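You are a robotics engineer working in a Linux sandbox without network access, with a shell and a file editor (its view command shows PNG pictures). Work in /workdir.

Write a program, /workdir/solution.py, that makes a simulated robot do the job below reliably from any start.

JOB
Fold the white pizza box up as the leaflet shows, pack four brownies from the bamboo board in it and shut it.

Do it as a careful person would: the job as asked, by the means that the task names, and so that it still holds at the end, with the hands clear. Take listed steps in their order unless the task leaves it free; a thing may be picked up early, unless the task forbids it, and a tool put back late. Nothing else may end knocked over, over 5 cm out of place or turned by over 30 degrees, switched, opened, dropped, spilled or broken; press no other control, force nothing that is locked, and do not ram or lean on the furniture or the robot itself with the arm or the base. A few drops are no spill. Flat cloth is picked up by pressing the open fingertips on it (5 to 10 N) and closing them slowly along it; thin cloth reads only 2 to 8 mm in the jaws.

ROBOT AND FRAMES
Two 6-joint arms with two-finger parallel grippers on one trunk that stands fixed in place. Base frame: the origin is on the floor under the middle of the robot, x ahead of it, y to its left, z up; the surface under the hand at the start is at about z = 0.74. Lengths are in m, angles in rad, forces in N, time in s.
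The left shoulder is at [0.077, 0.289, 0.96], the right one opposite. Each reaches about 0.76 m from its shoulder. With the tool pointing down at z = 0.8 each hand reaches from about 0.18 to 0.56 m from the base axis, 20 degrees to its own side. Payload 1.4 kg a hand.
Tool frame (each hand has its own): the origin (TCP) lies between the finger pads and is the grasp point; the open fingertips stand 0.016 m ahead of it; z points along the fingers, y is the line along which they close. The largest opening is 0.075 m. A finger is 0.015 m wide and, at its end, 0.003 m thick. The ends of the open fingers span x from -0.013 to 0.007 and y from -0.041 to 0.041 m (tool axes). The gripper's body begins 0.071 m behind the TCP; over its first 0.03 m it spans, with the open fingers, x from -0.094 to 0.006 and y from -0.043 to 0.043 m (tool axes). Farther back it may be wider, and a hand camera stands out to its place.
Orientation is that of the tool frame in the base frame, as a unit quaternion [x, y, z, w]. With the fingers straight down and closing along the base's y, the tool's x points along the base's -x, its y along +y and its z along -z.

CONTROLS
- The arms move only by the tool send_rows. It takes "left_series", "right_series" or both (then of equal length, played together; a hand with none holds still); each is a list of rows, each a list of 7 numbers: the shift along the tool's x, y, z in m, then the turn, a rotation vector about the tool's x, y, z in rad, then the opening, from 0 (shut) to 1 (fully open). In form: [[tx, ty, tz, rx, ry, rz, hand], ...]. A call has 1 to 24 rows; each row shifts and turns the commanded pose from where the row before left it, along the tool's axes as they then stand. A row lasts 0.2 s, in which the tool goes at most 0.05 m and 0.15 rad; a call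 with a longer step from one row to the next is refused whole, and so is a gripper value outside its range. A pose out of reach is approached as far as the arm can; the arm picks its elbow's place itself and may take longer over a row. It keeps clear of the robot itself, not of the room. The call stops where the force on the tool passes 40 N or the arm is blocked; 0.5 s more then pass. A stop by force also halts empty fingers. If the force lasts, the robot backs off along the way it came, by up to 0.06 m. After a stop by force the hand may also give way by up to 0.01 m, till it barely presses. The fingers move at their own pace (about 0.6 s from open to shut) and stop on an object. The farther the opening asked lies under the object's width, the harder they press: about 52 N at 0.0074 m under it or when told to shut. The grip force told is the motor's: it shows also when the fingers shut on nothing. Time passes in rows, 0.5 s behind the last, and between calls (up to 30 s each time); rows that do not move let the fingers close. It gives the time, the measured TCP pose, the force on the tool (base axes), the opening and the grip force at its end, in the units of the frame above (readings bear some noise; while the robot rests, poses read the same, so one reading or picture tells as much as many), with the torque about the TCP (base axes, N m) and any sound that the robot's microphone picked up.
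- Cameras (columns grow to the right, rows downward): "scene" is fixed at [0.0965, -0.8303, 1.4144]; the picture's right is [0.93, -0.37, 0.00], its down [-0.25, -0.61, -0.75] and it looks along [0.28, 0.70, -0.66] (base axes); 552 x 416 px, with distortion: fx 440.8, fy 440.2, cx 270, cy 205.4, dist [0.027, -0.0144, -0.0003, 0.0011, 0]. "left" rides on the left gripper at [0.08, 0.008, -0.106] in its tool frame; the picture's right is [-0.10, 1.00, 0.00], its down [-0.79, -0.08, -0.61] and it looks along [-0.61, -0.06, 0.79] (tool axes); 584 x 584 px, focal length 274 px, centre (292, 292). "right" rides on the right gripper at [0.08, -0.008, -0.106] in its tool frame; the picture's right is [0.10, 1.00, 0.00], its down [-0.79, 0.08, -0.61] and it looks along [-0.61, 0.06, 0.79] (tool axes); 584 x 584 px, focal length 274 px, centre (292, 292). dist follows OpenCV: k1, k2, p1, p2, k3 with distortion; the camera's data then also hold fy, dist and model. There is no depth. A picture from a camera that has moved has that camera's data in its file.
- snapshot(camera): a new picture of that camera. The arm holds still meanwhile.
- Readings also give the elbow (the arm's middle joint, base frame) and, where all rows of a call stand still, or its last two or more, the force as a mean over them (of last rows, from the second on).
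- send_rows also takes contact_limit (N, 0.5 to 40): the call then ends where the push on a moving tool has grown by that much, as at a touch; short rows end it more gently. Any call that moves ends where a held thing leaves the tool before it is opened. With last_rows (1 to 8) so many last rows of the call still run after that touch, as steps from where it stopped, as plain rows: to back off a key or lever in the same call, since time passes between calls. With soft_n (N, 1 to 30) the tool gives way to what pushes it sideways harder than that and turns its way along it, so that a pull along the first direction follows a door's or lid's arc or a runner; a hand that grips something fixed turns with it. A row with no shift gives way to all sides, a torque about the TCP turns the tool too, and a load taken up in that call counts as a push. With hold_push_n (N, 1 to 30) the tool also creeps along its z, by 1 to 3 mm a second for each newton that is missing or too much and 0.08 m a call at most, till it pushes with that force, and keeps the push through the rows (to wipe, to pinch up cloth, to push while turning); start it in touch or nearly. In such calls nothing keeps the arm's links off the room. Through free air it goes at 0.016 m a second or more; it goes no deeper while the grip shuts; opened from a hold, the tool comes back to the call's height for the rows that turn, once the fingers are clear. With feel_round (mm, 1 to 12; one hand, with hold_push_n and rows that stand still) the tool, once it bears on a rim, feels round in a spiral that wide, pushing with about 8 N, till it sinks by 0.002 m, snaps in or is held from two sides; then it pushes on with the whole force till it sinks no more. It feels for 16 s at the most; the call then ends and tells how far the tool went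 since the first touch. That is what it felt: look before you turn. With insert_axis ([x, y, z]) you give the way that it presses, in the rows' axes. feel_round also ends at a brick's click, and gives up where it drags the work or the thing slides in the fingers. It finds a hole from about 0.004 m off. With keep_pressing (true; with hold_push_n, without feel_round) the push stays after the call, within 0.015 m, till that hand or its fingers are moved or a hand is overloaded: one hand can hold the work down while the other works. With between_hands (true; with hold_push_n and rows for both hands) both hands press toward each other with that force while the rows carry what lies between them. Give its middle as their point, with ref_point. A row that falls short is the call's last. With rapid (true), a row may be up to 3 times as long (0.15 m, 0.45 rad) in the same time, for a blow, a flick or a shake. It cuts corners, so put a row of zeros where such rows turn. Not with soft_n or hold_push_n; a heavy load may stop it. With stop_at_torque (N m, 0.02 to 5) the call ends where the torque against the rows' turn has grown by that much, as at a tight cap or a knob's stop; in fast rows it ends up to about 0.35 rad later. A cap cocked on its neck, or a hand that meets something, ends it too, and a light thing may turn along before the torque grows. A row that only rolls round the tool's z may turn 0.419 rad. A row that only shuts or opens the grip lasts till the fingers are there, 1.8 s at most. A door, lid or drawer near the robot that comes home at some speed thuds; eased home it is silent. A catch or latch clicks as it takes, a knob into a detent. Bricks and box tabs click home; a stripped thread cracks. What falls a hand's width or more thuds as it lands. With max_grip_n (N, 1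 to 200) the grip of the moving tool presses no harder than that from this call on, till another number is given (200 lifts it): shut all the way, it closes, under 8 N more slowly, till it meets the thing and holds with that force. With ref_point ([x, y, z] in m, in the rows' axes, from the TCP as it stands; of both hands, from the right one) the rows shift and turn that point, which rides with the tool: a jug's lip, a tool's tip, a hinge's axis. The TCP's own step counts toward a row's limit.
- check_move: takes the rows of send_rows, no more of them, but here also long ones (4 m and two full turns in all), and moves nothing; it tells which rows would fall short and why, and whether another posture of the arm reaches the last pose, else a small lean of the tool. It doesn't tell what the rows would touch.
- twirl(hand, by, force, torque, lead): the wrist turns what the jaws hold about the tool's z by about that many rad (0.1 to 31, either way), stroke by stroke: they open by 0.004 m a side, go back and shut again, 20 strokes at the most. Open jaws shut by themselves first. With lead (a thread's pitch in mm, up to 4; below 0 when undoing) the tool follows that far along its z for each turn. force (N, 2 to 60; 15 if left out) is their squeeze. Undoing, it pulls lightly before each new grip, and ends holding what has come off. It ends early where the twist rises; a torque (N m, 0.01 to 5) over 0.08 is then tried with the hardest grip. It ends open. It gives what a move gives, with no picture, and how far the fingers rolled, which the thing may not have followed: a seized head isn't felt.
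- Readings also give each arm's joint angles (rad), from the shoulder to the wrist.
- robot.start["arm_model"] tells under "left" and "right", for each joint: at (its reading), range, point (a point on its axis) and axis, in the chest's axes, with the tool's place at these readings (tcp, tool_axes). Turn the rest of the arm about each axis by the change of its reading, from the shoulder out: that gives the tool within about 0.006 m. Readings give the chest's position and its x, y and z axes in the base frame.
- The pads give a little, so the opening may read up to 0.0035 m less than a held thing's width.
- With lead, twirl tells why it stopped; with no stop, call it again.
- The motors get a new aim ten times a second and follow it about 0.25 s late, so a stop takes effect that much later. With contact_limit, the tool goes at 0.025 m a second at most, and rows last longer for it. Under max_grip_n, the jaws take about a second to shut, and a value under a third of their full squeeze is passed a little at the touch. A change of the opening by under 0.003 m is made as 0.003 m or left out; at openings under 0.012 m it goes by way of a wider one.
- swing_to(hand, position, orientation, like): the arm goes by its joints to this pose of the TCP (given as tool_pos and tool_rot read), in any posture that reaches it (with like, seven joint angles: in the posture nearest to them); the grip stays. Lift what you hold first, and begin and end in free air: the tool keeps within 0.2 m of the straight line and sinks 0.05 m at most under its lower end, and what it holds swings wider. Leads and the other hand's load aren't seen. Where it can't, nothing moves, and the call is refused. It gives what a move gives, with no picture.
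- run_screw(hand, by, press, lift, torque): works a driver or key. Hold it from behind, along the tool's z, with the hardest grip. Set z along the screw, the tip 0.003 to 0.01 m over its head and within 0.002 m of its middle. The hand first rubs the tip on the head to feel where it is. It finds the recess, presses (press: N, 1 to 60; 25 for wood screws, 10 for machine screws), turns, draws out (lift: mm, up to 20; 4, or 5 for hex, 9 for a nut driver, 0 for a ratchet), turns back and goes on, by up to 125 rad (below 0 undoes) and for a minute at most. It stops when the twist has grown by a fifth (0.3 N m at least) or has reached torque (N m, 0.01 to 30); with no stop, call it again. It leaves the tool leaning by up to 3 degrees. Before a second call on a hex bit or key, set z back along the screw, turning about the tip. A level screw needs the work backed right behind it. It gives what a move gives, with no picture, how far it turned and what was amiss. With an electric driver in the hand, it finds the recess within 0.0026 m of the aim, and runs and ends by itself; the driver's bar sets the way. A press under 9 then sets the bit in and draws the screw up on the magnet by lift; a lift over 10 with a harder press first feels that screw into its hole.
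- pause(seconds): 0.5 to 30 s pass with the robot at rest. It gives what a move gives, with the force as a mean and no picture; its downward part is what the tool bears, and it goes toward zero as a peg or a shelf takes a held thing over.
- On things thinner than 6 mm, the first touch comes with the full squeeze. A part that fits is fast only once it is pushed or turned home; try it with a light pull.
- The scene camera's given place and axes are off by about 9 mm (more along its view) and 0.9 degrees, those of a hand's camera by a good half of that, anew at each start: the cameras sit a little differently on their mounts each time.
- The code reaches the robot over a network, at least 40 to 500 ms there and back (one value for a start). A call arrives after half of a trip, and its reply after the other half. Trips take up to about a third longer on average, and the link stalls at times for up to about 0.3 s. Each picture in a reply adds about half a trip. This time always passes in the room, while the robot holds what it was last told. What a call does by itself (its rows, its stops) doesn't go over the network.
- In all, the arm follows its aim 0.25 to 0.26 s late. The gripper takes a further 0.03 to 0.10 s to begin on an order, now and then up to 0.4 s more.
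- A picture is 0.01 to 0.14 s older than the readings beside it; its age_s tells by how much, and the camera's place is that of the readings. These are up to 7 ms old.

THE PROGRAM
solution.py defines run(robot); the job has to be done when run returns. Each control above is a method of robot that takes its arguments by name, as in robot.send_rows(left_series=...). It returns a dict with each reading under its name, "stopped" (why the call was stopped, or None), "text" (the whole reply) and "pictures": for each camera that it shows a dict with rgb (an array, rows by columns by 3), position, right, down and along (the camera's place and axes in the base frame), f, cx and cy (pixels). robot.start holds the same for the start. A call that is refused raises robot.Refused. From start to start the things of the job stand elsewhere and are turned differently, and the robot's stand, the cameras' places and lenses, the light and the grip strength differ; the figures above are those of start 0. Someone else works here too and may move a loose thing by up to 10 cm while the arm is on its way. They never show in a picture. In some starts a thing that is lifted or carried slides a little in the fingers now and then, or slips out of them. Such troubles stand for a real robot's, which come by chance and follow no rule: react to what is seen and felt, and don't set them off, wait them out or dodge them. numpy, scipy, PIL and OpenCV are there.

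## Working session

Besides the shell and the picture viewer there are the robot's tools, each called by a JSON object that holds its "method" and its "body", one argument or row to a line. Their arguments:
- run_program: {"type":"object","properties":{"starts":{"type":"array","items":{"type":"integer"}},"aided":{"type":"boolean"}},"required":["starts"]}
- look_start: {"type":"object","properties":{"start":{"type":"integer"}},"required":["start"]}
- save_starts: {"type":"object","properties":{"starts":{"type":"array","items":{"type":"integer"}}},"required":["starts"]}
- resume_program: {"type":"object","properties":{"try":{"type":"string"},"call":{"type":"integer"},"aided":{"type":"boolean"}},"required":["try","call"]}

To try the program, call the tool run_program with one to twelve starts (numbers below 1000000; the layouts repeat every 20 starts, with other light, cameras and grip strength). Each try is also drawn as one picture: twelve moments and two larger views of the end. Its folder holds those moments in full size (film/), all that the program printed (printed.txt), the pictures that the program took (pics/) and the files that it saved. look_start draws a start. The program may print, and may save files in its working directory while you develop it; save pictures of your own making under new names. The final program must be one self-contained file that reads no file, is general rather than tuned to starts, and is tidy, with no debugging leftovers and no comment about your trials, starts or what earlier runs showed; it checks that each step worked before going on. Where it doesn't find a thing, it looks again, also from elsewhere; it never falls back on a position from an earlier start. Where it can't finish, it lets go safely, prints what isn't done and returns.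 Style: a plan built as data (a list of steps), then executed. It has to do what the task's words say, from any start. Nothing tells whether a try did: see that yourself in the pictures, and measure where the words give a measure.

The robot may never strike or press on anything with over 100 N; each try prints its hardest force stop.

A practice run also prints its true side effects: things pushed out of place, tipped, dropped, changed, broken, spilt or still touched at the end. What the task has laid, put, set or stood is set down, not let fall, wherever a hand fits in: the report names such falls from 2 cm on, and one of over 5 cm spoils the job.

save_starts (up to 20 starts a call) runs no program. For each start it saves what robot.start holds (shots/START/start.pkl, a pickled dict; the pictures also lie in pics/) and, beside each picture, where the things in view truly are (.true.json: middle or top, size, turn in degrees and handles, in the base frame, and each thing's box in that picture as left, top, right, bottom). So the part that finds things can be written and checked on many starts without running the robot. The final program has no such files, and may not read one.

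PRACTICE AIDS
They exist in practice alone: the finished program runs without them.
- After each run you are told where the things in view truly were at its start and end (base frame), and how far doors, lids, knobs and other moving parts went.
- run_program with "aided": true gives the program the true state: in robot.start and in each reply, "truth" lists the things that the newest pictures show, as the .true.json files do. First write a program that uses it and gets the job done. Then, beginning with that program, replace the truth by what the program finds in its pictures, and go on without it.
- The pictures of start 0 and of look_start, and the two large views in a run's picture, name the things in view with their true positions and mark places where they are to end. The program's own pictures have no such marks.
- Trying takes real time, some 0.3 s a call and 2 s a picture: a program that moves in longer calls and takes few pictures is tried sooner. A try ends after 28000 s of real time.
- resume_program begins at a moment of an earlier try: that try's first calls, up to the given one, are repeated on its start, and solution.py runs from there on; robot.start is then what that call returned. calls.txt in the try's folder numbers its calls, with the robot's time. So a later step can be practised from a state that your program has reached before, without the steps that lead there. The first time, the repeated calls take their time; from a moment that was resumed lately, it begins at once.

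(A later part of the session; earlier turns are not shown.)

```bash
cd /workdir; ls; wc -l w/*.py; cat full.txt; cat b lg
```

```text
__pycache__
b
build.sh
c0.pkl
c1.pkl
c2.pkl
dev
e1.pkl
e2.pkl
f.pkl
f105.pkl
f2.pkl
f65.pkl
f75.pkl
f85.pkl
f95.pkl
far.pkl
full.txt
l0.pkl
l1.pkl
l2.pkl
l3.pkl
lg
near.pkl
pics
r0.pkl
r1.pkl
r2.pkl
r3.pkl
runs
s1.pkl
shots
solution.py
start0
t0.pkl
tmp
tools
w
   25 w/base.py
  153 w/ctl.py
   44 w/kin.py
    3 w/model.py
   39 w/s1.py
   50 w/s2.py
   27 w/s3.py
   49 w/s4.py
   54 w/s5.py
   15 w/s6.py
    0 w/s8.py
   11 w/s9.py
  145 w/vis.py
  615 total
(slide,(0.38,-0.2,0)),(raise_side,'near'),(raise_side,'far'),(slide,),(park,'R'),(pin,'L far'),(fold_ear,'near back ear'),(via,'R',-90,(-40,-150,110)),(check,'R'),(unpin,'L'),(pin,'L near'),(fold_ear,'far back ear'),(check,'R'),(via,'R',-90,(60,-150,110)),(via,'R',90,(95,-125,100)),(fold_ear,'far front ear'),(check,'R'),(via,'R',90,(95,-125,100)),(park,'R'),(unpin,'L'),(pin,'R'),(fold_ear,'near front ear'),(check,'L'),(park,'L'),(lift_r,),(raise_side,'hook'),(slide,),(curl,),(check,'R'),(pin,'R',25),(front_up,),(check,'L'),(park,'L'),(lift_r,),(slide,(0.38,-0.155,0)),(park,'R'),(hold_near,),(press_ears,),(drop_near,),(roll_over,),(seat,),(park,'R'),(repinch,),(hold_rim,),(raise_side,'far wing'),(fold_flat,'far wing',170),(raise_side,'near wing'),(fold_flat,'near wing',170),(raise_side,'flap'),(let_rim,),(hold_front,),(drag,(0.38,-0.15,0)),(lift_lid,),(drop_front,),*PACK,(hold_rim,),(shut,),(tuck,),(press_lid,)
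#!/bin/bash
# ./b "STEPS expr" [run n]   (n: the log's call number in that run; prints the call to resume from)
cd /workdir; cat w/base.py w/model.py w/kin.py w/vis.py w/ctl.py w/s*.py > solution.py
[ -n "$2" ] && python3 - $2 $3 <<'Q'
import sys,pickle,glob
d=glob.glob(f'runs/{sys.argv[1]}_*')[0]; S=pickle.load(open(d+'/states.pkl','rb')); n=int(sys.argv[2])
last=int(open(d+'/calls.txt').read().strip().split('\n')[-1].split()[0])
open('solution.py','a').write(f'STATE={S[n]!r}\n'); print('resume',d[5:],last-max(S)+n)
Q
[ -n "$1" ] && echo "STEPS=[$1]" >> solution.py; python3 -m py_compile solution.py
#!/bin/bash
cd /workdir; R=$(ls -d runs/* | tail -1); cat $R/log.txt; tail -5 $R/printed.txt
```

```bash
cd /workdir; cat w/base.py w/model.py w/kin.py
```

```text
import numpy as np, pickle, cv2, re
from scipy.spatial.transform import Rotation as Rot
from PIL import Image
np.set_printoptions(precision=3, suppress=True, linewidth=200)
A=np.array
def rx(d): return cv2.Rodrigues(A([np.radians(d),0,0.]))[0]
def ry(d): return cv2.Rodrigues(A([0.,np.radians(d),0]))[0]
def rz(d): return cv2.Rodrigues(A([0.,0,np.radians(d)]))[0]
def sin(d): return np.sin(np.radians(d))
def cos(d): return np.cos(np.radians(d))
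DOWN=np.diag([-1.,1,-1])
def T(Rm,p):
    M=np.eye(4); M[:3,:3]=Rm; M[:3,3]=p; return M
def unit(v):
    v=A(v,float); return v/np.linalg.norm(v)
def att(face,az=0,tilt=0):
    """Fingers down, the hand's back toward `face`, then the tips swung toward `az` by `tilt`."""
    return rz(az)@ry(-tilt)@rz(face-az)@DOWN
LOG=[]
def say(*a):
    LOG.append(' '.join(str(x) for x in a)); open('log.txt','w').write('\n'.join(LOG)+'\n')
def fmt(v,d=0): return '('+','.join(f'{k:.{d}f}' for k in v)+')'
class Stop(Exception): pass
TIP=A([3.,0,16])
def pad(side,w,z=16): return A([3.,side*w/2,z])
MODEL={'left': {'at': [0.55397, 0.2988, 0.0, 1.5879, 1.25245, 1.56696, 0.55135], 'range': [[-2.58309, 3.01942], [-1.53589, 2.05949], [0.0, 0.0], [0.03491, 3.05433], [-1.53589, 1.53589], [0.03491, 3.10669], [-2.05949, 2.05949]], 'point': [[0.06, 0.3, -0.0409], [0.077, 0.2895, 0.0], [0.077, 0.2895, 0.0], [0.1431, 0.2486, 0.2523], [0.357, 0.1163, 0.2332], [0.3907, 0.0954, 0.1593], [0.3571, 0.116, 0.1239]], 'axis': [[0.0, 0.0, -1.0], [0.5261, 0.8504, 0.0], [0.0, 0.0, 0.0], [0.5261, 0.8504, 0.0], [0.5261, 0.8504, 0.0], [0.8504, -0.5261, 0.0024], [-0.0001, 0.0045, 1.0]], 'slides': [False, False, False, False, False, False, False], 'tcp': [0.3132, 0.1156, -0.0071], 'tool_axes': [[-1.0, 0.0026, -0.0001], [0.0026, 1.0, -0.0045], [0.0001, -0.0045, -1.0]]}, 'right': {'at': [0.35465, 0.34278, 0.0, 1.53013, 1.26746, 1.56818, 0.35273], 'range': [[-2.58309, 3.01942], [-1.53589, 2.05949], [0.0, 0.0], [0.03491, 3.05433], [-1.53589, 1.53589], [0.03491, 3.10669], [-2.05949, 2.05949]], 'point': [[0.06, -0.3, -0.0409], [0.0787, -0.293, 0.0], [0.0787, -0.293, 0.0], [0.162, -0.2622, 0.2486], [0.3981, -0.1748, 0.233], [0.4352, -0.1611, 0.159], [0.3981, -0.1747, 0.1237]], 'axis': [[0.0, 0.0, 1.0], [-0.3473, 0.9378, 0.0],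 [0.0, 0.0, 0.0], [-0.3473, 0.9378, 0.0], [-0.3473, 0.9378, 0.0], [-0.9378, -0.3473, -0.0011], [0.0001, 0.0029, -1.0]], 'slides': [False, False, False, False, False, False, False], 'tcp': [0.3542, -0.1744, -0.0073], 'tool_axes': [[-1.0, -0.002, -0.0001], [-0.002, 1.0, 0.0029], [0.0001, 0.0029, -1.0]]}}
CHEST=[-0.0, -0.0, 0.9599]
MOUNT={'left': [[-0.09820581628298664, -0.7862181855529459, -0.6100955518228479, 0.07368459708483853], [0.9951641747195928, -0.07880001006283076, -0.0586414850491455, 0.0072179282589480455], [-0.001970533649459201, -0.612904171237177, 0.7901547910866612, -0.10475995889353493], [0.0, 0.0, 0.0, 1.0]], 'right': [[0.09781008982551014, -0.7864665377463462, -0.609838971642187, 0.07648008401053971], [0.9952046147059256, 0.07789861217276235, 0.05915725728587574, -0.0020168722458481295], [0.0009804062195983975, -0.612700735454783, 0.7903143979308562, -0.10450345236800865], [0.0, 0.0, 0.0, 1.0]]}
class Arm:
    """Analytic kinematics from the arm model."""
    def __init__(s,model,chest):
        k=[0,1,3,4,5,6]
        s.at=A(model['at'])[k]; s.rng=A(model['range'])[k]; s.pt=A(model['point'])[k]+A(chest); s.ax=A([unit(a) for a in A(model['axis'])[k]])
        s.T0=T(A(model['tool_axes']).T,A(model['tcp'])+A(chest))
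        u,_,vt=np.linalg.svd(s.T0[:3,:3]); s.T0[:3,:3]=u@vt
    def fk(s,q,jac=False):
        M=np.eye(4); pts=[]; axs=[]
        for i in range(6):
            pts.append(M[:3,:3]@s.pt[i]+M[:3,3]); axs.append(M[:3,:3]@s.ax[i])
            Rm=cv2.Rodrigues(s.ax[i]*(q[i]-s.at[i]))[0]
            M=M@T(Rm,s.pt[i]-Rm@s.pt[i])
        M=M@s.T0
        if jac:
            axs=A(axs); pts=A(pts)
            return M,np.vstack([np.cross(axs,M[:3,3]-pts).T,axs.T]),pts
        return M
    def ik(s,P,q=None):
        q=s.at.copy() if q is None else A(q,float)
        for it in range(60):
            M,J,_=s.fk(q,True)
            e=np.r_[P[:3,3]-M[:3,3],cv2.Rodrigues(P[:3,:3]@M[:3,:3].T)[0].ravel()*0.2]
            if np.linalg.norm(e)<1e-5: break
            J[3:]*=0.2
            dq=np.linalg.solve(J.T@J+1e-5*np.eye(6),J.T@e)
            q=q+dq*min(1,0.3/np.abs(dq).max())
        margin=np.minimum(q-s.rng[:,0],s.rng[:,1]-q)
        return q,(margin.min() if np.linalg.norm(e)<1e-3 else -9)
def hand_balls(w):
    """Spheres (x, y, z, radius) round the gripper and its camera, in the tool frame."""
    b=[(-0.044,0,-0.11,0.04),(-0.044,0,-0.16,0.034),(0.085,0,-0.114,0.024),(0.03,0,-0.125,0.016)]
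    for s in (-1,1):
        b+=[(x,s*(w/2+y),z,r) for x,y,z,r in ((0.001,0.001,0.011,0.005),(-0.004,0.004,-0.008,0.010),(-0.012,0.008,-0.033,0.018),(-0.02,0.01,-0.06,0.024))]
        b+=[(x,s*0.036,-0.088,0.02) for x in (-0.08,-0.044,-0.008)]+[(x,s*(w/2+0.012),-0.08,0.018) for x in (-0.078,-0.046)]
    return A(b)
def arm_balls(arm,q,w):
    M,J,p=arm.fk(q,True); b=hand_balls(w); out=[np.c_[b[:,:3]@M[:3,:3].T+M[:3,3],b[:,3]]]; a5=J[3:,4]*np.sign(J[3:,4]@(p[4]-p[5]))
    for a,c,r,n in ((p[1],p[2],0.05,5),(p[2],p[3],0.045,7),(p[3],p[4],0.04,3),(p[4]-0.04*a5,p[4]+0.025*a5,0.04,3)):
        out.append(np.c_[np.linspace(a,c,n),np.full(n,r)])
    return np.vstack(out)
def gap(a,b):
    D=np.linalg.norm(a[:,None,:3]-b[None,:,:3],axis=2)-a[:,None,3]-b[None,:,3]
    return D.min(),np.unravel_index(D.argmin(),D.shape)
```

```bash
cd /workdir; cat w/ctl.py
```

```text
KEY={'far':'left side','near':'right side','far front ear':'left front ear','near front ear':'right front ear','far back ear':'left back ear','near back ear':'right back ear','front':'front wall','rim':'wall top','inner':'inner wall','back':'back wall','lid':'lid','far wing':'left lid wing','near wing':'right lid wing','flap':'lid flap'}
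SHORT=dict(zip(KEY,'F N Ff Nf Fb Nb fr rim in bk lid Fw Nw flap'.split()))
KP=A([250,250,150,20,14,12.])
class Hand:
    hold=(DOWN,None)
    def __init__(s,g,name,M):
        s.g=g; s.name=name; s.arm=Arm(MODEL[name],CHEST); s.M=M; s.d=np.zeros(3); s.Re=np.eye(3)
        s.cmd=s.pose(); s.opening=s.width if s.width>1 else 0; s.pt=TIP
    def read(s,k): return s.g.last[s.name+'_'+k]
    def pose(s): return T(Rot.from_quat(s.read('tool_rot')).as_matrix(),s.read('tool_pos'))
    @property
    def width(s): return s.read('width')*1000
    @property
    def q(s): return A(s.read('joint angles'))[[0,1,3,4,5,6]]
    def force(s): return s.g.B[:3,:3].T@A(s.g.last.get(s.name+'_mean force',s.read('ft_force')))
    def torque(s): return s.g.B[:3,:3].T@A(s.read('torque'))
    def true(s):
        P=s.pose(); return np.linalg.inv(s.g.B)@T(s.Re@P[:3,:3],P[:3,3]+s.d)
    def where(s,pt=TIP): return xf(s.true(),A(pt)/1000)*1000
    def at(s,Rm,p,pt=TIP,push=None):
        X=s.g.B@T(Rm,(A(p)-Rm@pt)/1000); P=T(s.Re.T@X[:3,:3],X[:3,3]-s.d); s.pt=pt
        if push is None: return P
        q,_=s.arm.ik(P,s.q); _,J,_=s.arm.fk(q,True); F=s.g.B[:3,:3]@A(push,float)
        d=J@(J.T@np.r_[F,np.cross(P[:3,:3]@pt/1000,F)]/KP)
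        return T(cv2.Rodrigues(d[3:])[0]@P[:3,:3],P[:3,3]+d[:3])
    def rows(s,poses,opening=None,step=30,turn=7.5,start=None):
        """(pose, opening) for each row on the way through the poses."""
        out=[]; cur=s.cmd if start is None else start; ops=np.broadcast_to(s.opening if opening is None else opening,len(poses))
        for P,o in zip(poses,ops):
            d=P[:3,3]-cur[:3,3]; rv=Rot.from_matrix(cur[:3,:3].T@P[:3,:3]).as_rotvec()
            n=max(1,int(np.ceil(max(np.linalg.norm(d)*1000/step,np.degrees(np.linalg.norm(rv))/turn)-1e-6)))
            out+=[(T(cur[:3,:3]@Rot.from_rotvec(rv*i/n).as_matrix(),cur[:3,3]+d*i/n),float(o)) for i in range(1,n+1)]; cur=P
        return out
    def series(s,rows):
        out=[]
        for P,o in rows:
            D=np.linalg.inv(s.cmd)@P; out.append([*map(float,D[:3,3]),*map(float,Rot.from_matrix(D[:3,:3]).as_rotvec()),float(np.clip(o/75,0,1))]); s.cmd=P; s.opening=o
        return out
    def go(s,poses,opening=None,step=30,turn=7.5,tag=None,**kw):
        if isinstance(poses,np.ndarray): poses=[poses]
        s.g.send({s:s.rows(poses,opening,step,turn)},tag,**kw)
    def grip(s,opening,force=200,tag=None,n=1): s.go([s.cmd]*n,opening,tag=tag,max_grip_n=force)
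    def shift(s,d,**kw):
        P=s.cmd.copy(); P[:3,3]+=s.g.B[:3,:3]@A(d)/1000; s.go(P,**kw)
    def back(s,mm,**kw): s.go(s.cmd@T(np.eye(3),[0,0,-mm/1000]),**kw)
    def path(s,P,start):
        """Poses along the straight line in joint space to P."""
        q0=s.arm.ik(start,s.q)[0]; q1,m=s.arm.ik(P)
        if m<0: say('unreachable',s.name,fmt(P[:3,3],3),fmt(np.degrees(q1)),m); raise Stop()
        out=[]; prev=start
        for t in np.linspace(0,1,101)[1:-1]:
            X=s.arm.fk(q0+t*(q1-q0))
            if np.linalg.norm(X[:3,3]-prev[:3,3])>0.035 or np.linalg.norm(cv2.Rodrigues(prev[:3,:3].T@X[:3,:3])[0])>0.11: out.append(X); prev=X
        return out+[P]
    def travel(s,*Ps,opening=None,**kw):
        rows=[]; cur=s.cmd
        for P in Ps: rows+=s.rows(s.path(P,cur),opening,49,8.5,cur); cur=P
        s.g.send({s:rows},**kw)
    def sync(s):
        P=s.pose(); s.g.note(s.g.r.swing_to(hand=s.name,position=P[:3,3].tolist(),orientation=Rot.from_matrix(P[:3,:3]).as_quat().tolist())); s.cmd=P
    def look(s,name=None):
        g=s.g; p=g.snap(s.name,name); X=s.true()
        r=fit(p,X@s.M,g.ang,sig=(0.004,0.03),reach=(20,14,9,6,4,3,3),pivot=X[:3,3])
        if r is None: say('  look failed'); return
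        Xw=g.B@r['C']@np.linalg.inv(s.M); P=s.pose()
        if r['n']>0.4*r['of'] and np.abs(Xw[:3,3]-P[:3,3]).max()<0.012: s.d=Xw[:3,3]-P[:3,3]; s.Re=Xw[:3,:3]@P[:3,:3].T
        if g.verbose or r['n']<0.6*r['of']: say('  look',s.name,r['n'],r['of'],fmt(r['x'][:3]*1000,1),fmt(np.degrees(r['x'][3:]),1),'sd',fmt(np.sqrt(np.diag(r['cov'])[:3])*1000,1))
    def show(s,tag=''):
        g=s.g; e=g.B[:3,:3].T@(s.pose()[:3,3]-s.cmd[:3,3])*1000
        say(f"[{g.n}] {tag} {s.name[0].upper()}{fmt(s.where(s.pt))} e{fmt(e)} F{fmt(s.force())} w{s.width:.0f} g{s.read('grip_force'):.0f} |",g.news())
STATE=None
STATES={}
DATA=[]
SHOTS=[]
class Rig:
    verbose=False; step=''
    def __init__(g,robot):
        g.r=robot; g.n=0; g.ang={}; g.shown={}; g.truth={}; g.brownies=[]; fresh=robot.start['time']<0.1
        g.B=A(STATE['B']) if STATE and 'B' in STATE else np.eye(4)
        g.note(robot.start if fresh else robot.pause(seconds=0.5)); g.snap('scene')
        g.L,g.R=[Hand(g,h,A(MOUNT[h])) for h in ('left','right')]
        for h in (g.L,g.R):
            if fresh: h.M=calibrate_mount(robot.start['pictures'][h.name],h.pose(),h.width/1000)[0]
            elif STATE: h.__dict__.update({k:(A(v) if k!='hold' else (A(v[0]),A(v[1]))) for k,v in STATE[h.name].items()}); h.opening=float(h.opening)
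            else: h.sync()
        if STATE: g.ang={**STATE['ang'],**g.ang}
    def keep(g):
        L=lambda v:np.round(v,6).tolist() if v is not None else 0
        if hasattr(g,'R'): STATES[g.n]={**{h.name:{'cmd':L(h.cmd),'d':L(h.d),'Re':L(h.Re),'M':L(h.M),'opening':L(h.opening),'hold':[L(h.hold[0]),L(h.hold[1])]} for h in (g.L,g.R)},'ang':dict(g.ang),'B':L(g.B)}
    def note(g,r,moved=True):
        if moved: g.last=r
        g.n+=1; th=r.get('truth') or []; g.truth={t['name'].replace('white pizza box ',''):t for t in th}
        g.ang.update({k:g.truth[v]['now'] for k,v in KEY.items() if v in g.truth})
        g.brownies=[t for t in th if t['name']=='brownie']; g.keep()
    def peek(g,*cams):
        for c in cams: g.snap(c)
        say('   ',g.news())
    def box(g):
        th=g.truth; src=[];dst=[]; F=panel_frames(g.ang); b=th.get('white pizza box'); ax=[]
        if b and b['tilt']>1: return
        if b: src.append([0,0]); dst.append(b['centre'][:2]); ax.append(b['yaw']+180)
        for n in ('far','near','back','front','lid','flap','rim','inner'):
            if KEY[n] in th:
                t=th[KEY[n]]; src.append(xf(F[n],A([*BLANK[n][1],1.4])/1000)[:2]); dst.append(t['pivot'][:2]); ax.append(np.degrees(np.angle(complex(*t['axis'][:2])/complex(*BLANK[n][2]))))
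        if not src: return
        src=A(src)@[1,1j]; dst=A(dst)@[1,1j]; z=((dst-dst.mean())*np.conj(src-src.mean())).sum()+0.002*np.exp(1j*np.radians(ax)).sum()*np.sign(np.cos(np.radians(ax))).mean(); z/=abs(z); o=dst.mean()-z*src.mean()
        g.B=T(rz(np.degrees(np.angle(z))),[o.real,o.imag,0.74])
    def news(g):
        b=g.truth.get('white pizza box'); now={SHORT[k]:f'{v:.0f}'.replace('-0','0') for k,v in g.ang.items()}
        if b: now['box']=f"{fmt(A(b['centre'])*1000-[0,0,740])}{(b['yaw']+360)%360-180:.0f}t{b['tilt']}"
        out=' '.join(f'{k}={v}' for k,v in now.items() if v!=g.shown.get(k,'0')); g.shown.update(now); return out
    def snap(g,c,name=None):
        r=g.r.snapshot(camera=c); g.note(r,False); g.box(); p=r['pictures'][c]
        if c!='scene' and hasattr(g,'R'):
            h=g.L if c=='left' else g.R
            SHOTS.append(dict(n=g.n,step=g.step,cam=c,png=cv2.imencode('.png',p['rgb'])[1],pic={k:v for k,v in p.items() if k!='rgb'},last={k:v for k,v in g.last.items() if k not in('pictures','truth')},truth=r.get('truth'),B=g.B,ang=dict(g.ang),M=h.M,d=h.d,Re=h.Re,cmd=h.cmd))
        if name: pickle.dump(dict(pic=p,last={k:v for k,v in g.last.items() if k!='pictures'},truth=r.get('truth'),B=g.B,ang=dict(g.ang)),open(name+'.pkl','wb'))
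        return p
    def send(g,rows,tag=None,**kw):
        n=max(map(len,rows.values())); rows={h:r+r[-1:]*(n-len(r)) for h,r in rows.items()}
        while n:
            g.note(g.r.send_rows(**{h.name+'_series':h.series(r[:24]) for h,r in rows.items()},**kw)); text=g.last['text']; done=min(n,24)
            DATA.extend((h.name,h.cmd,h.pose(),h.q,A(h.read('ft_force')),A(h.read('torque'))) for h in rows)
            x=[l for l in text.split('\n') if not l.startswith(('left_','right_','chest','time','left joints','right joints','stops so'))]
            if x: say('   !',' / '.join(x)[:200])
            if g.last['stopped'] and 'left the tool' in text:
                done=int(re.search(r'row (\d+)',text)[1])-1
                for h in (g.L,g.R):
                    if h not in rows: rows[h]=[(h.cmd,h.opening)]*n
                    h.cmd=h.pose()
                lead={h:h.rows([r[done][0]],r[done][1],12,4) for h,r in rows.items()}; k=max(map(len,lead.values()))
                rows={h:lead[h]+lead[h][-1:]*(k-len(lead[h]))+r[done+1:] for h,r in rows.items()}; n+=k-done-1; continue
            if g.last['stopped'] or 'out of reach' in text:
                for h in rows: h.show(tag)
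                for h in (g.L,g.R): h.cmd=h.pose()
                raise Stop()
            rows={h:r[done:] for h,r in rows.items()}; n-=done
        if tag is not None:
            for h in rows: h.show(tag)
    def servo(g,legs,gain=0.8,tag=None,bias=None,**kw):
        """Each leg gives some hands (attitude, place, tool point, push, opening); what a hand lags is added to its next aim."""
        bias={} if bias is None else bias
        for leg in legs:
            g.send({h:h.rows([h.at(Rm,A(p)+bias.get(h,0),pt,push)],w,5,3) for h,(Rm,p,pt,push,w) in leg.items()},tag,**kw)
            for h,(Rm,p,pt,push,w) in leg.items(): bias[h]=np.clip(bias.get(h,0)+gain*(A(p)-h.where(pt)),-25,25)
        return bias
def run(robot):
    g=Rig(robot)
    try:
        for step in STEPS:
            g.keep(); g.step=' '.join(map(str,(step[0].__name__,*step[1:]))); say('==',step[0].__name__,*step[1:],f'@{g.n}'); step[0](g,*step[1:])
    except Exception as e: say('STOPPED',repr(e))
    g.snap('scene','end'); say(f'[{g.n}] end',g.news()); pickle.dump(STATES,open('states.pkl','wb')); pickle.dump(SHOTS,open('shots.pkl','wb')); pickle.dump(DATA,open('data.pkl','wb'))
```

```bash
cd /workdir; cat w/vis.py
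```

```text
CARD=0.0028
def _mirror(poly): return [(-u,v) for u,v in poly][::-1]
def _blank():
    """name: (parent, point on the crease, crease axis, outline, indices of outline edges that are creases); mm, flat."""
    side=[(86.5,-88.2),(135,-88.2),(135,88.2),(86.5,88.2)]
    fear=[(90.5,88.2),(133,88.2),(133,128.2),(123,148.2),(90.5,148.2)]
    bear=[(90.1,-88.2),(90.1,-144.2),(123,-144.2),(133,-124.2),(133,-88.2)]
    wing=[(81.2,-145.8),(81.2,-307.6),(122.4,-291.3),(122.4,-190),(109,-165.5),(100.5,-155.4),(91.4,-148.8)]
    P={'base':(None,(0,0),(1,0),[(-86.5,-91.5),(86.5,-91.5),(86.5,91.5),(-86.5,91.5)],(0,1,2,3)),
       'far':('base',(86.5,0),(0,-1),side,(0,2,3)),
       'near':('base',(-86.5,0),(0,1),_mirror(side),(0,2,3)),
       'far front ear':('far',(0,88.2),(1,0),fear,(0,)),
       'near front ear':('near',(0,88.2),(1,0),_mirror(fear),(3,)),
       'far back ear':('far',(0,-88.2),(-1,0),bear,(4,)),
       'near back ear':('near',(0,-88.2),(-1,0),_mirror(bear),(4,)),
       'front':('base',(0,91.5),(1,0),[(-88.8,91.5),(88.8,91.5),(88.8,139.7),(-88.8,139.7)],(0,2)),
       'rim':('front',(0,139.7),(1,0),[(-84.6,139.7),(84.6,139.7),(84.6,146.5),(-84.6,146.5)],(0,2)),
       'inner':('rim',(0,146.5),(1,0),[(-84.6,146.5),(84.6,146.5),(81.2,192.8),(-81.2,192.8)],(0,2)),
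       'back':('base',(0,-91.5),(-1,0),[(-86.5,-140),(86.5,-140),(86.5,-91.5),(-86.5,-91.5)],(0,2)),
       'lid':('back',(0,-140),(-1,0),[(-81.2,-313.4),(81.2,-313.4),(81.2,-140),(-81.2,-140)],(0,1,2,3)),
       'far wing':('lid',(81.2,0),(0,-1),wing,(0,)),
       'near wing':('lid',(-81.2,0),(0,1),_mirror(wing),(5,)),
       'flap':('lid',(0,-313.4),(-1,0),[(-66,-353.3),(66,-353.3),(77.7,-313.4),(-77.7,-313.4)],(2,))}
    return P
BLANK=_blank(); NAMES=list(BLANK)
EXTRA=[('inner',[(-31,192.8),(31,192.8)][::-1]),('inner',[(64,195.6),(32,195.6)]),('inner',[(-32,195.6),(-64,195.6)]),('inner',[(81.2,192.8),(66,192.8)]),('inner',[(-66,192.8),(-81.2,192.8)])]
for sg in (1,-1):
    a,b=sorted((sg*29.7,sg*66))
    EXTRA+=[('base',[(b,82.7),(a,82.7)]),('base',[(a,87),(b,87)]),('base',[(a,82.7),(a,87)]),('base',[(b,87),(b,82.7)])]
def panel_frames(ang):
    F={}
    for n,(par,p,ax,_,_) in BLANK.items():
        if par is None: F[n]=np.eye(4); continue
        Rm=cv2.Rodrigues(A([*ax,0.])*np.radians(ang.get(n,0)))[0]; c=A([p[0]/1000,p[1]/1000,CARD/2])
        F[n]=F[par]@T(Rm,c-Rm@c)
    return F
def _samples(step=3.0):
    pts=[];nrm=[];own=[];seg=[]
    segs=[(n,poly[i],poly[(i+1)%len(poly)]) for n,(_,_,_,poly,cr) in BLANK.items() for i in range(len(poly)) if i not in cr]+[(n,*e) for n,e in EXTRA]
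    for j,(n,a,b) in enumerate(segs):
        a=A(a,float);b=A(b,float);L=np.linalg.norm(b-a);k=max(1,int((L-3)/step));d=(b-a)/L
        for t in (np.arange(k)+.5)/k:
            pts.append(a+d*(1.5+t*(L-3)));nrm.append([d[1],-d[0]]);own.append(NAMES.index(n));seg.append(j)
    return A(pts)/1000,A(nrm),A(own),A(seg),segs
S_PT,S_N,S_OWN,S_SEG,SEGS=_samples()
def cam_pose(p): return T(np.linalg.qr(A([p['right'],p['down'],p['along']]).T)[0]*np.sign(np.diag(np.linalg.qr(A([p['right'],p['down'],p['along']]).T)[1])),p['position'])
def to_pixels(p,X):
    x=X[...,0]/X[...,2]; y=X[...,1]/X[...,2]
    if p.get('dist') is not None:
        k1,k2,p1,p2,k3=p['dist']; r=np.minimum(x*x+y*y,1.5); q=1+k1*r+k2*r*r+k3*r**3
        x,y=x*q+2*p1*x*y+p2*(r+2*x*x),y*q+p1*(r+2*y*y)+2*p2*x*y
    return np.stack([p['f']*x+p['cx']-.5,p.get('fy',p['f'])*y+p['cy']-.5],-1)
def xf(M,X): return X@M[:3,:3].T+M[:3,3]
def ray_hits(F,eye,X,grow=0.0):
    """For each panel: ray parameter (1 at X) where eye->X crosses it, nan where it does not."""
    out=np.full((len(NAMES),len(X)),np.nan)
    for i,n in enumerate(NAMES):
        Mi=np.linalg.inv(F[n]); e=xf(Mi,eye); d=xf(Mi,X)-e
        t=(CARD/2-e[2])/np.where(np.abs(d[:,2])<1e-9,1e-9,d[:,2]); q=e[:2]+t[:,None]*d[:,:2]
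        poly=A(BLANK[n][3])/1000; ed=np.roll(poly,-1,0)-poly; ed/=np.linalg.norm(ed,axis=1)[:,None]
        ins=((ed[None,:,0]*(q[:,None,1]-poly[None,:,1])-ed[None,:,1]*(q[:,None,0]-poly[None,:,0]))>-grow).all(1)&(t>0)
        out[i,ins]=t[ins]
    return out
def edge_points(C,ang):
    """Outline samples on the faces that look at the camera C (box frame): points, outward steps, seen?, over card?"""
    F=panel_frames(ang); eye=C[:3,3]; X=np.zeros((len(S_PT),3)); N=X.copy(); face=np.zeros(len(X))
    for i,n in enumerate(NAMES):
        m=S_OWN==i; e=xf(np.linalg.inv(F[n]),eye); z=CARD if e[2]>CARD/2 else 0.
        X[m]=xf(F[n],np.c_[S_PT[m],np.full(m.sum(),z)]); N[m]=np.c_[S_N[m],np.zeros(m.sum())]@F[n][:3,:3].T
        face[m]=abs(e[2]-z)/np.linalg.norm(X[m]-eye,axis=1)
    dist=np.linalg.norm(X-eye,axis=1)
    h=ray_hits(F,eye,X,0.001); h[S_OWN,np.arange(len(X))]=np.nan
    seen=~((h-1)*dist<-0.001).any(0)&(face>0.12)
    h=ray_hits(F,eye,X+N*0.003); h[S_OWN,np.arange(len(X))]=np.nan
    return X,N,seen,np.isfinite(h).any(0),F
def ancestors(n):
    return [] if n is None or n=='base' else [n]+ancestors(BLANK[n][0])
def prepare(p):
    rgb=cv2.GaussianBlur(p['rgb'].astype(np.float32),(0,0),0.7)
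    p['blue']=np.log(rgb[...,2]+12); p['chroma']=np.log((rgb[...,2]+6)/(rgb[...,0]+6))
    v=rgb.max(2); p['dark']=cv2.dilate(cv2.morphologyEx((v<0.30*np.percentile(v,90)).astype(np.uint8),cv2.MORPH_OPEN,np.ones((6,6),np.uint8)),np.ones((7,7),np.uint8)).astype(np.float32)
def look(im,uv): return cv2.remap(im,uv[...,0].astype(np.float32),uv[...,1].astype(np.float32),cv2.INTER_LINEAR,borderMode=cv2.BORDER_REPLICATE)
def fit(p,C0,ang0,free={},sig=(0.012,0.06),reach=(28,20,14,9,6,4,3,3),pivot=None,debug=False):
    """Camera pose in the box frame (and the hinge angles in free: name -> sigma) from the card's outline."""
    if 'blue' not in p: prepare(p)
    C=C0.copy(); ang=dict(ang0); H,W=p['blue'].shape; fr=list(free); x=np.zeros(6+len(fr))
    prior=1/A([sig[0]]*3+[sig[1]]*3+[np.radians(free[k]) for k in fr]); pivot=C0[:3,3] if pivot is None else pivot
    for R_ in reach:
        X,N,seen,over,F=edge_points(C,ang); Ci=np.linalg.inv(C); Xc=xf(Ci,X)
        uv=to_pixels(p,Xc); 
        tan=to_pixels(p,xf(Ci,X+1e-4*A([F[NAMES[o]][:3,:3]@[-n[1],n[0],0] for o,n in zip(S_OWN,S_N)])))-uv
        n2=np.c_[tan[:,1],-tan[:,0]]; n2/=np.linalg.norm(n2,axis=1)[:,None]+1e-12
        n2*=np.sign(((to_pixels(p,xf(Ci,X+1e-4*N))-uv)*n2).sum(1))[:,None]
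        ok=seen&(Xc[:,2]>0.03)&(uv>3).all(1)&(uv[:,0]<W-4)&(uv[:,1]<H-4)
        i=np.flatnonzero(ok)
        if len(i)<10: return None
        s=np.arange(-R_-1,R_+1.01,0.5); line=uv[i,None]+s[None,:,None]*n2[i,None]
        t2=np.c_[-n2[i,1],n2[i,0]][:,None]
        b=(look(p['blue'],line)+look(p['blue'],line+t2*1.5)+look(p['blue'],line-t2*1.5))/3; g=(b[:,:-4]-b[:,4:]); dk=look(p['dark'],line)[:,2:-2]>0; s=s[2:-2]
        g=np.where(dk,0,g); sc=np.minimum(g,0.35+0.1*g)*np.exp(-0.5*(s/(R_*0.9))**2)
        k=np.clip(sc.argmax(1),1,len(s)-2); r=np.arange(len(i))
        den=g[r,k-1]-2*g[r,k]+g[r,k+1]; off=s[k]+np.clip(0.5*(g[r,k-1]-g[r,k+1])/np.where(den<-1e-6,den,-1),-1,1)*0.5
        good=(g[r,k]>0.08)&~dk[r,k-1]&~dk[r,k+1]&(k>1)&(k<len(s)-2); w0=good*np.where(over[i],0.4,1.)
        z=Xc[i,2]; gp=np.c_[n2[i]*p['f']/z[:,None],-(n2[i]*Xc[i,:2]).sum(1)*p['f']/z**2]@C[:3,:3].T
        J=[-gp,-np.cross(X[i]-pivot-x[:3],gp)]
        for kname in fr:
            par,pp,ax=BLANK[kname][:3]; a3=F[kname][:3,:3]@[*ax,0]; c=xf(F[kname],A([pp[0]/1000,pp[1]/1000,CARD/2]))
            m=A([kname in ancestors(n) for n in NAMES])[S_OWN[i]]
            J.append((m*(np.cross(a3,X[i]-c)*gp).sum(1))[:,None])
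        J=np.hstack(J); dx=np.zeros(len(x))
        for it in range(6):
            res=off-J@dx; c=max(0.7,R_/3*0.75**it); w=w0/(1+(res/c)**2)**2*0.25/max(1,c/1.0)**2
            Hm=J.T@(J*w[:,None])+np.diag(prior**2); dx=np.linalg.solve(Hm,J.T@(w*off)-prior**2*x)
        x+=dx; Rm=cv2.Rodrigues(x[3:6])[0]; C=T(Rm@C0[:3,:3],pivot+x[:3]+Rm@(C0[:3,3]-pivot))
        for j,kname in enumerate(fr): ang[kname]=ang0.get(kname,0)+np.degrees(x[6+j])
    res=off-J@dx; inl=good&(np.abs(res)<1.5); vis=~dk[:,len(s)//2]
    return dict(C=C,ang=ang,n=int(inl.sum()),of=int(vis.sum()),rms=float(np.sqrt(np.mean(res[inl]**2))) if inl.any() else 9,cov=np.linalg.inv(Hm),i=i,res=res,good=good,inl=inl,scale=z/p['f'],uv=uv[i],x=x)
def overlay(p,C,ang,r=None,k=2):
    im=cv2.resize(p['rgb'],None,fx=k,fy=k,interpolation=cv2.INTER_CUBIC)
    X,N,seen,over,F=edge_points(C,ang); Xc=xf(np.linalg.inv(C),X); uv=to_pixels(p,Xc)
    col={} if r is None else dict(zip(r['i'],r['inl']))
    for j in np.flatnonzero(seen&(Xc[:,2]>0.02)):
        if np.abs(uv[j]).max()<2000: cv2.circle(im,tuple(np.round((uv[j]+.5)*k-.5).astype(int).tolist()),1,(0,200,0) if col.get(j) else (255,0,0),-1)
    return im
APEX=A([0.0065,0.0014,0.013])
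def find_apex(p,guess,half=36,k=4):
    x0,y0=int(guess[0])-half,int(guess[1])-half
    im=cv2.resize(cv2.GaussianBlur(p['rgb'][y0:y0+2*half+20,x0:x0+2*half,0].astype(np.float32),(0,0),0.6),None,fx=k,fy=k,interpolation=cv2.INTER_CUBIC)
    lo,hi=np.percentile(im,3),np.percentile(im,70)
    m=cv2.morphologyEx((im<lo+0.36*(hi-lo)).astype(np.uint8),cv2.MORPH_OPEN,cv2.getStructuringElement(cv2.MORPH_ELLIPSE,(3*k+1,3*k+1)))
    n,lab=cv2.connectedComponents(m); cnt=np.bincount(lab[-1],minlength=n); cnt[0]=0
    if cnt.max()==0: return None
    ys,xs=np.nonzero(lab==cnt.argmax()); top=ys.min()
    if top<2: return None
    return A([xs[ys<top+1.5*k].mean()+.5,top])/k-.5+[x0,y0]
def ray(p,uv): return A([(uv[0]+.5-p['cx'])/p['f'],(uv[1]+.5-p['cy'])/p['f'],1.])
def calibrate_mount(p,P,width):
    """Camera in the tool frame, from where the open fingertips show."""
    M=np.linalg.inv(P)@cam_pose(p); tips=A([APEX*[1,s,1]+[0,s*width/2,0] for s in (-1,1)])
    uv=[find_apex(p,g) for g in to_pixels(p,xf(np.linalg.inv(M),tips))]
    if uv[0] is None or uv[1] is None: return None
    r=[M[:3,:3]@ray(p,q) for q in uv]
    lam,res=np.linalg.lstsq(np.c_[-r[0],r[1]],tips[1]-tips[0],rcond=None)[:2]
    pos=(tips[0]-lam[0]*r[0]+tips[1]-lam[1]*r[1])/2
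    return T(M[:3,:3],pos),pos-M[:3,3],np.sqrt(res.sum()),uv
```

```bash
cd /workdir; cat w/s1.py w/s2.py
```

```text
PARK={'left':T(att(-10),[0.30,0.17,0.95]),'right':T(att(10),[0.30,-0.36,0.97])}
def park(g,*names):
    for n in names: h=g.L if n=='L' else g.R; h.travel(PARK[h.name])
FLAPS={'far':(0,86.5,48.5,-10,90,('far',)),'near':(180,86.5,48.5,10,90,('near',)),'hook':(90,143,49.8,15,0,('rim','inner')),'flap':(-90,313.4,39.9,0,0,('flap',))}
def flap_pose(h,name):
    out,c,L,lat,face,_=FLAPS[name]
    def at(t,w,d,dz=0,F=0):
        Rt=att(face,out,t); side=-np.sign(Rt[:,1]@rz(out)[:,0])
        return h.at(Rt,rz(out)@[c-d,lat,2.8+dz],pad(side,w),[0,0,-F] if F else None)
    return at
def raise_side(g,wall,tries=7):
    h=g.R; out,c,L,lat,face,hinges=FLAPS[wall]; at=flap_pose(h,wall)
    h.travel(at(0,65,12,75),opening=65,max_grip_n=200)
    for k in range(tries):
        a=sum(g.ang[k] for k in hinges); flat=a<3; d=12 if a<25 else 7; w0=min(75,d+L*cos(a)+(4.5 if flat else 8)); t=-3.3 if flat else -1
        h.go(at(t,w0,d,12+L*sin(a)*(k>0)),w0,max_grip_n=200); h.look(); g.snap('scene')
        h.go(at(t,w0,d,4)); h.go(at(t,w0,d,0),step=3)
        h.go(at(t,w0,d,0,10),step=4); dz=0
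        s=np.linalg.norm(at(t,w0,d,0,20)[:3,3]-at(t,w0,d,0,10)[:3,3])
        dz=np.clip((h.force()[2]-13)*0.3,-2,3)
        for i in range(6):
            h.go(at(t,w0,d,dz,19),step=4)
            if not flat or 0.5+h.torque()@rz(out)[:,1]/(w0/1000*h.force()[2])>0.55: break
            t+=0.7
        h.grip(0,11,tag=f'squeeze dz{dz:.1f} t{t:.1f}')
        if a>34:
            h.go([at(t,w,d,dz,15) for w in np.linspace(h.width,12,5)],max_grip_n=14,tag='close')
            h.go([at(4,8,d-3,dz,8),at(8,3,3,0)],max_grip_n=25,tag='roll')
            if h.width<8:
                h.go(at(19,3,4,4),tag='over'); h.go(at(0,3,3,5)); h.go(at(0,55,6,6),55,max_grip_n=200,tag='let go'); break
        else:
            s=L*sin(a); wf=lambda t: d*cos(t)+np.sqrt(L*L-(s+d*sin(t))**2)
            ts=np.linspace(t,36,19)[1:]
            h.go([at(x,wf(x),d,dz,19) for x in ts[:6]],max_grip_n=11,tag='roll')
            h.go([at(x,wf(x),d,dz,19) for x in ts[6:]],max_grip_n=9,tag='roll')
        w=h.width; t=36 if a<=34 else 8
        h.go([at(t,w,d,1),at(t,w+8,d,6)],[w,w+8],max_grip_n=200); h.go(at(0,65,d,45),65,tag='up')
    h.go(at(0,55,6,75))
STEPS=[(raise_side,'near'),(raise_side,'far'),(park,'R')]
HOME=(0.38,-0.21,0)
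def hand(g,n): return g.L if n=='L' else g.R
def land(h,Rm,p,F,w=75,high=70):
    """Sets the open fingertips down on the card and presses."""
    p=A(p,float); up=A([0,0,1.]); h.travel(h.at(Rm,p-high*Rm[:,2]),opening=w,max_grip_n=200); h.go(h.at(Rm,p-25*Rm[:,2])); h.look()
    h.go(h.at(Rm,p+4*up)); h.go(h.at(Rm,p),step=3); h.go(h.at(Rm,p,push=-8*up),step=4)
    p=p+up*np.clip((h.force()[2]-10)*0.3,-2,3); h.go(h.at(Rm,p,push=-F*up),step=4,tag='land'); h.hold=(Rm,p)
def lift(h,mm=70):
    Rm,p=h.hold; X=h.true(); now=h.where(); h.go([h.at(X[:3,:3],now),h.at(X[:3,:3],now-6*Rm[:,2])],step=4); h.back(mm)
def slide(g,to=HOME):
    h=g.R; g.snap('scene'); land(h,att(0),[0,-20,2.8],10); Rm,p=h.hold; X0=h.true(); off=np.zeros(3)
    g.B=T(rz(to[2]),[to[0],to[1],0.74]); want=xf(X0,TIP/1000)*1000; turn=0
    for k in range(3):
        h.go(h.at(rz(turn)@Rm,p+off,push=[0,0,-10]),step=8,turn=2,tag='slide')
        e=(want-h.where())*[1,1,0]; D=X0[:3,:3]@h.true()[:3,:3].T; a=np.degrees(np.arctan2(D[1,0],D[0,0]))
        if np.linalg.norm(e)<3 and abs(a)<1: break
        off+=e; turn+=a
    lift(h); g.snap('scene'); h.show('slid')
PIN={'R':('R',att(0),(5,-25),75),'L near':('L',att(-65,-65,24),(-48,25),60),'L far':('L',att(-55,-55,28),(35,45),70)}
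def pin(g,name,F=20):
    n,Rm,p,w=PIN[name]; g.snap('scene'); land(hand(g,n),Rm,[*p,2.8],F,w,70)
def unpin(g,n): lift(hand(g,n),60); park(g,n)
def on_panel(g,name,uv,out=0,**ang):
    """Point of the blank (flat coordinates), `out` mm off the panel's outer face, with some hinges set otherwise."""
    return xf(panel_frames({**g.ang,**{k.replace('_',' '):v for k,v in ang.items()}})[name],A([*uv,-out])/1000)*1000
def against(h,Rm,p,n,up=18,w=0,side=0,gap=0):
    """Pose in which the finger, `up` mm above its end, touches point p while pushing along n."""
    hx,hy=3.5+0.39*up,2.5+0.33*up; k=Rm.T@n; k=k[:2]/np.linalg.norm(k[:2])
    if side: hy/=2
    c=A([7-hx,side*(w/2+hy),16-up]); return h.at(Rm,p,c+np.r_[k*(hx*abs(k[0])+hy*abs(k[1])+gap),0])
def normal(g,name,**ang): return panel_frames({**g.ang,**ang})[name][:3,2]
EAR={'far front ear':('R',att(90,70,10)),'far back ear':('R',att(-90,-60,4)),'near back ear':('R',att(-90,0,2)),'near front ear':('L',att(-88,-85,18))}
def fold_ear(g,name):
    n,Rm=EAR[name]; h=hand(g,n); su=1 if 'far' in name else -1; sv=1 if 'front' in name else -1; wall=name.split()[0]
    outer=np.sign(Rm[0,1])*su
    def at(side,w,e,a,gap=0,up=22,dz=0,s=37):
        k={name:e,wall:a}; p=on_panel(g,name,(su*133,sv*(88.2+s)),**k)+[0,0,dz]
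        return against(h,Rm,p,normal(g,name,**k)*[1,1,0],up,w,side,gap),w
    def jaws(u0,u1,v,z=26): return h.at(Rm,[su*(u0+u1)/2,sv*v,z]),u1-u0
    def path(*P,**kw): h.go([p[0] for p in P],[p[1] for p in P],**{'step':9,**kw})
    a=g.ang[wall]; e0=g.ang[name]; w=40
    h.travel(at(outer,w,e0,a,8,28,50)[0],opening=w,max_grip_n=10); h.look(); path(at(outer,w,e0,a,8,28),step=15)
    path(*[at(outer,w,e,np.interp(e,[0,20],[a,70]),0,np.interp(e,[0,45],[28,20])) for e in (0,10,20,30,45,60,75,90,105,120)],tag='in')
    path(at(outer,w,95,65,0,20),at(outer,w,70,60,4,20),at(outer,w,70,60,4,20,40),tag='off')
    a=g.ang[wall]; e0=max(g.ang[name],55)
    path(at(-outer,30,e0,a,10,25,40),at(-outer,30,e0,a,10,25),step=15)
    path(*[at(-outer,w,e,65,0,25) for w,e in ((50,75),(62,90),(66,105))],jaws(56,120,64),jaws(66,112,55),tag='in')
    path(jaws(78,110,52),jaws(88,108,50),jaws(92,106,50),tag=None); h.grip(8,14,tag='pinch')
    path(jaws(70,112,55),jaws(56,120,64),at(-outer,64,100,60,0,25),at(-outer,55,85,60,5,25),at(-outer,55,85,60,5,25,50),tag='off',step=15); g.snap('scene'); say(g.news())
def via(g,n,face,p,az=0,tilt=0): h=hand(g,n); h.travel(h.at(att(face,az,tilt),p))
```

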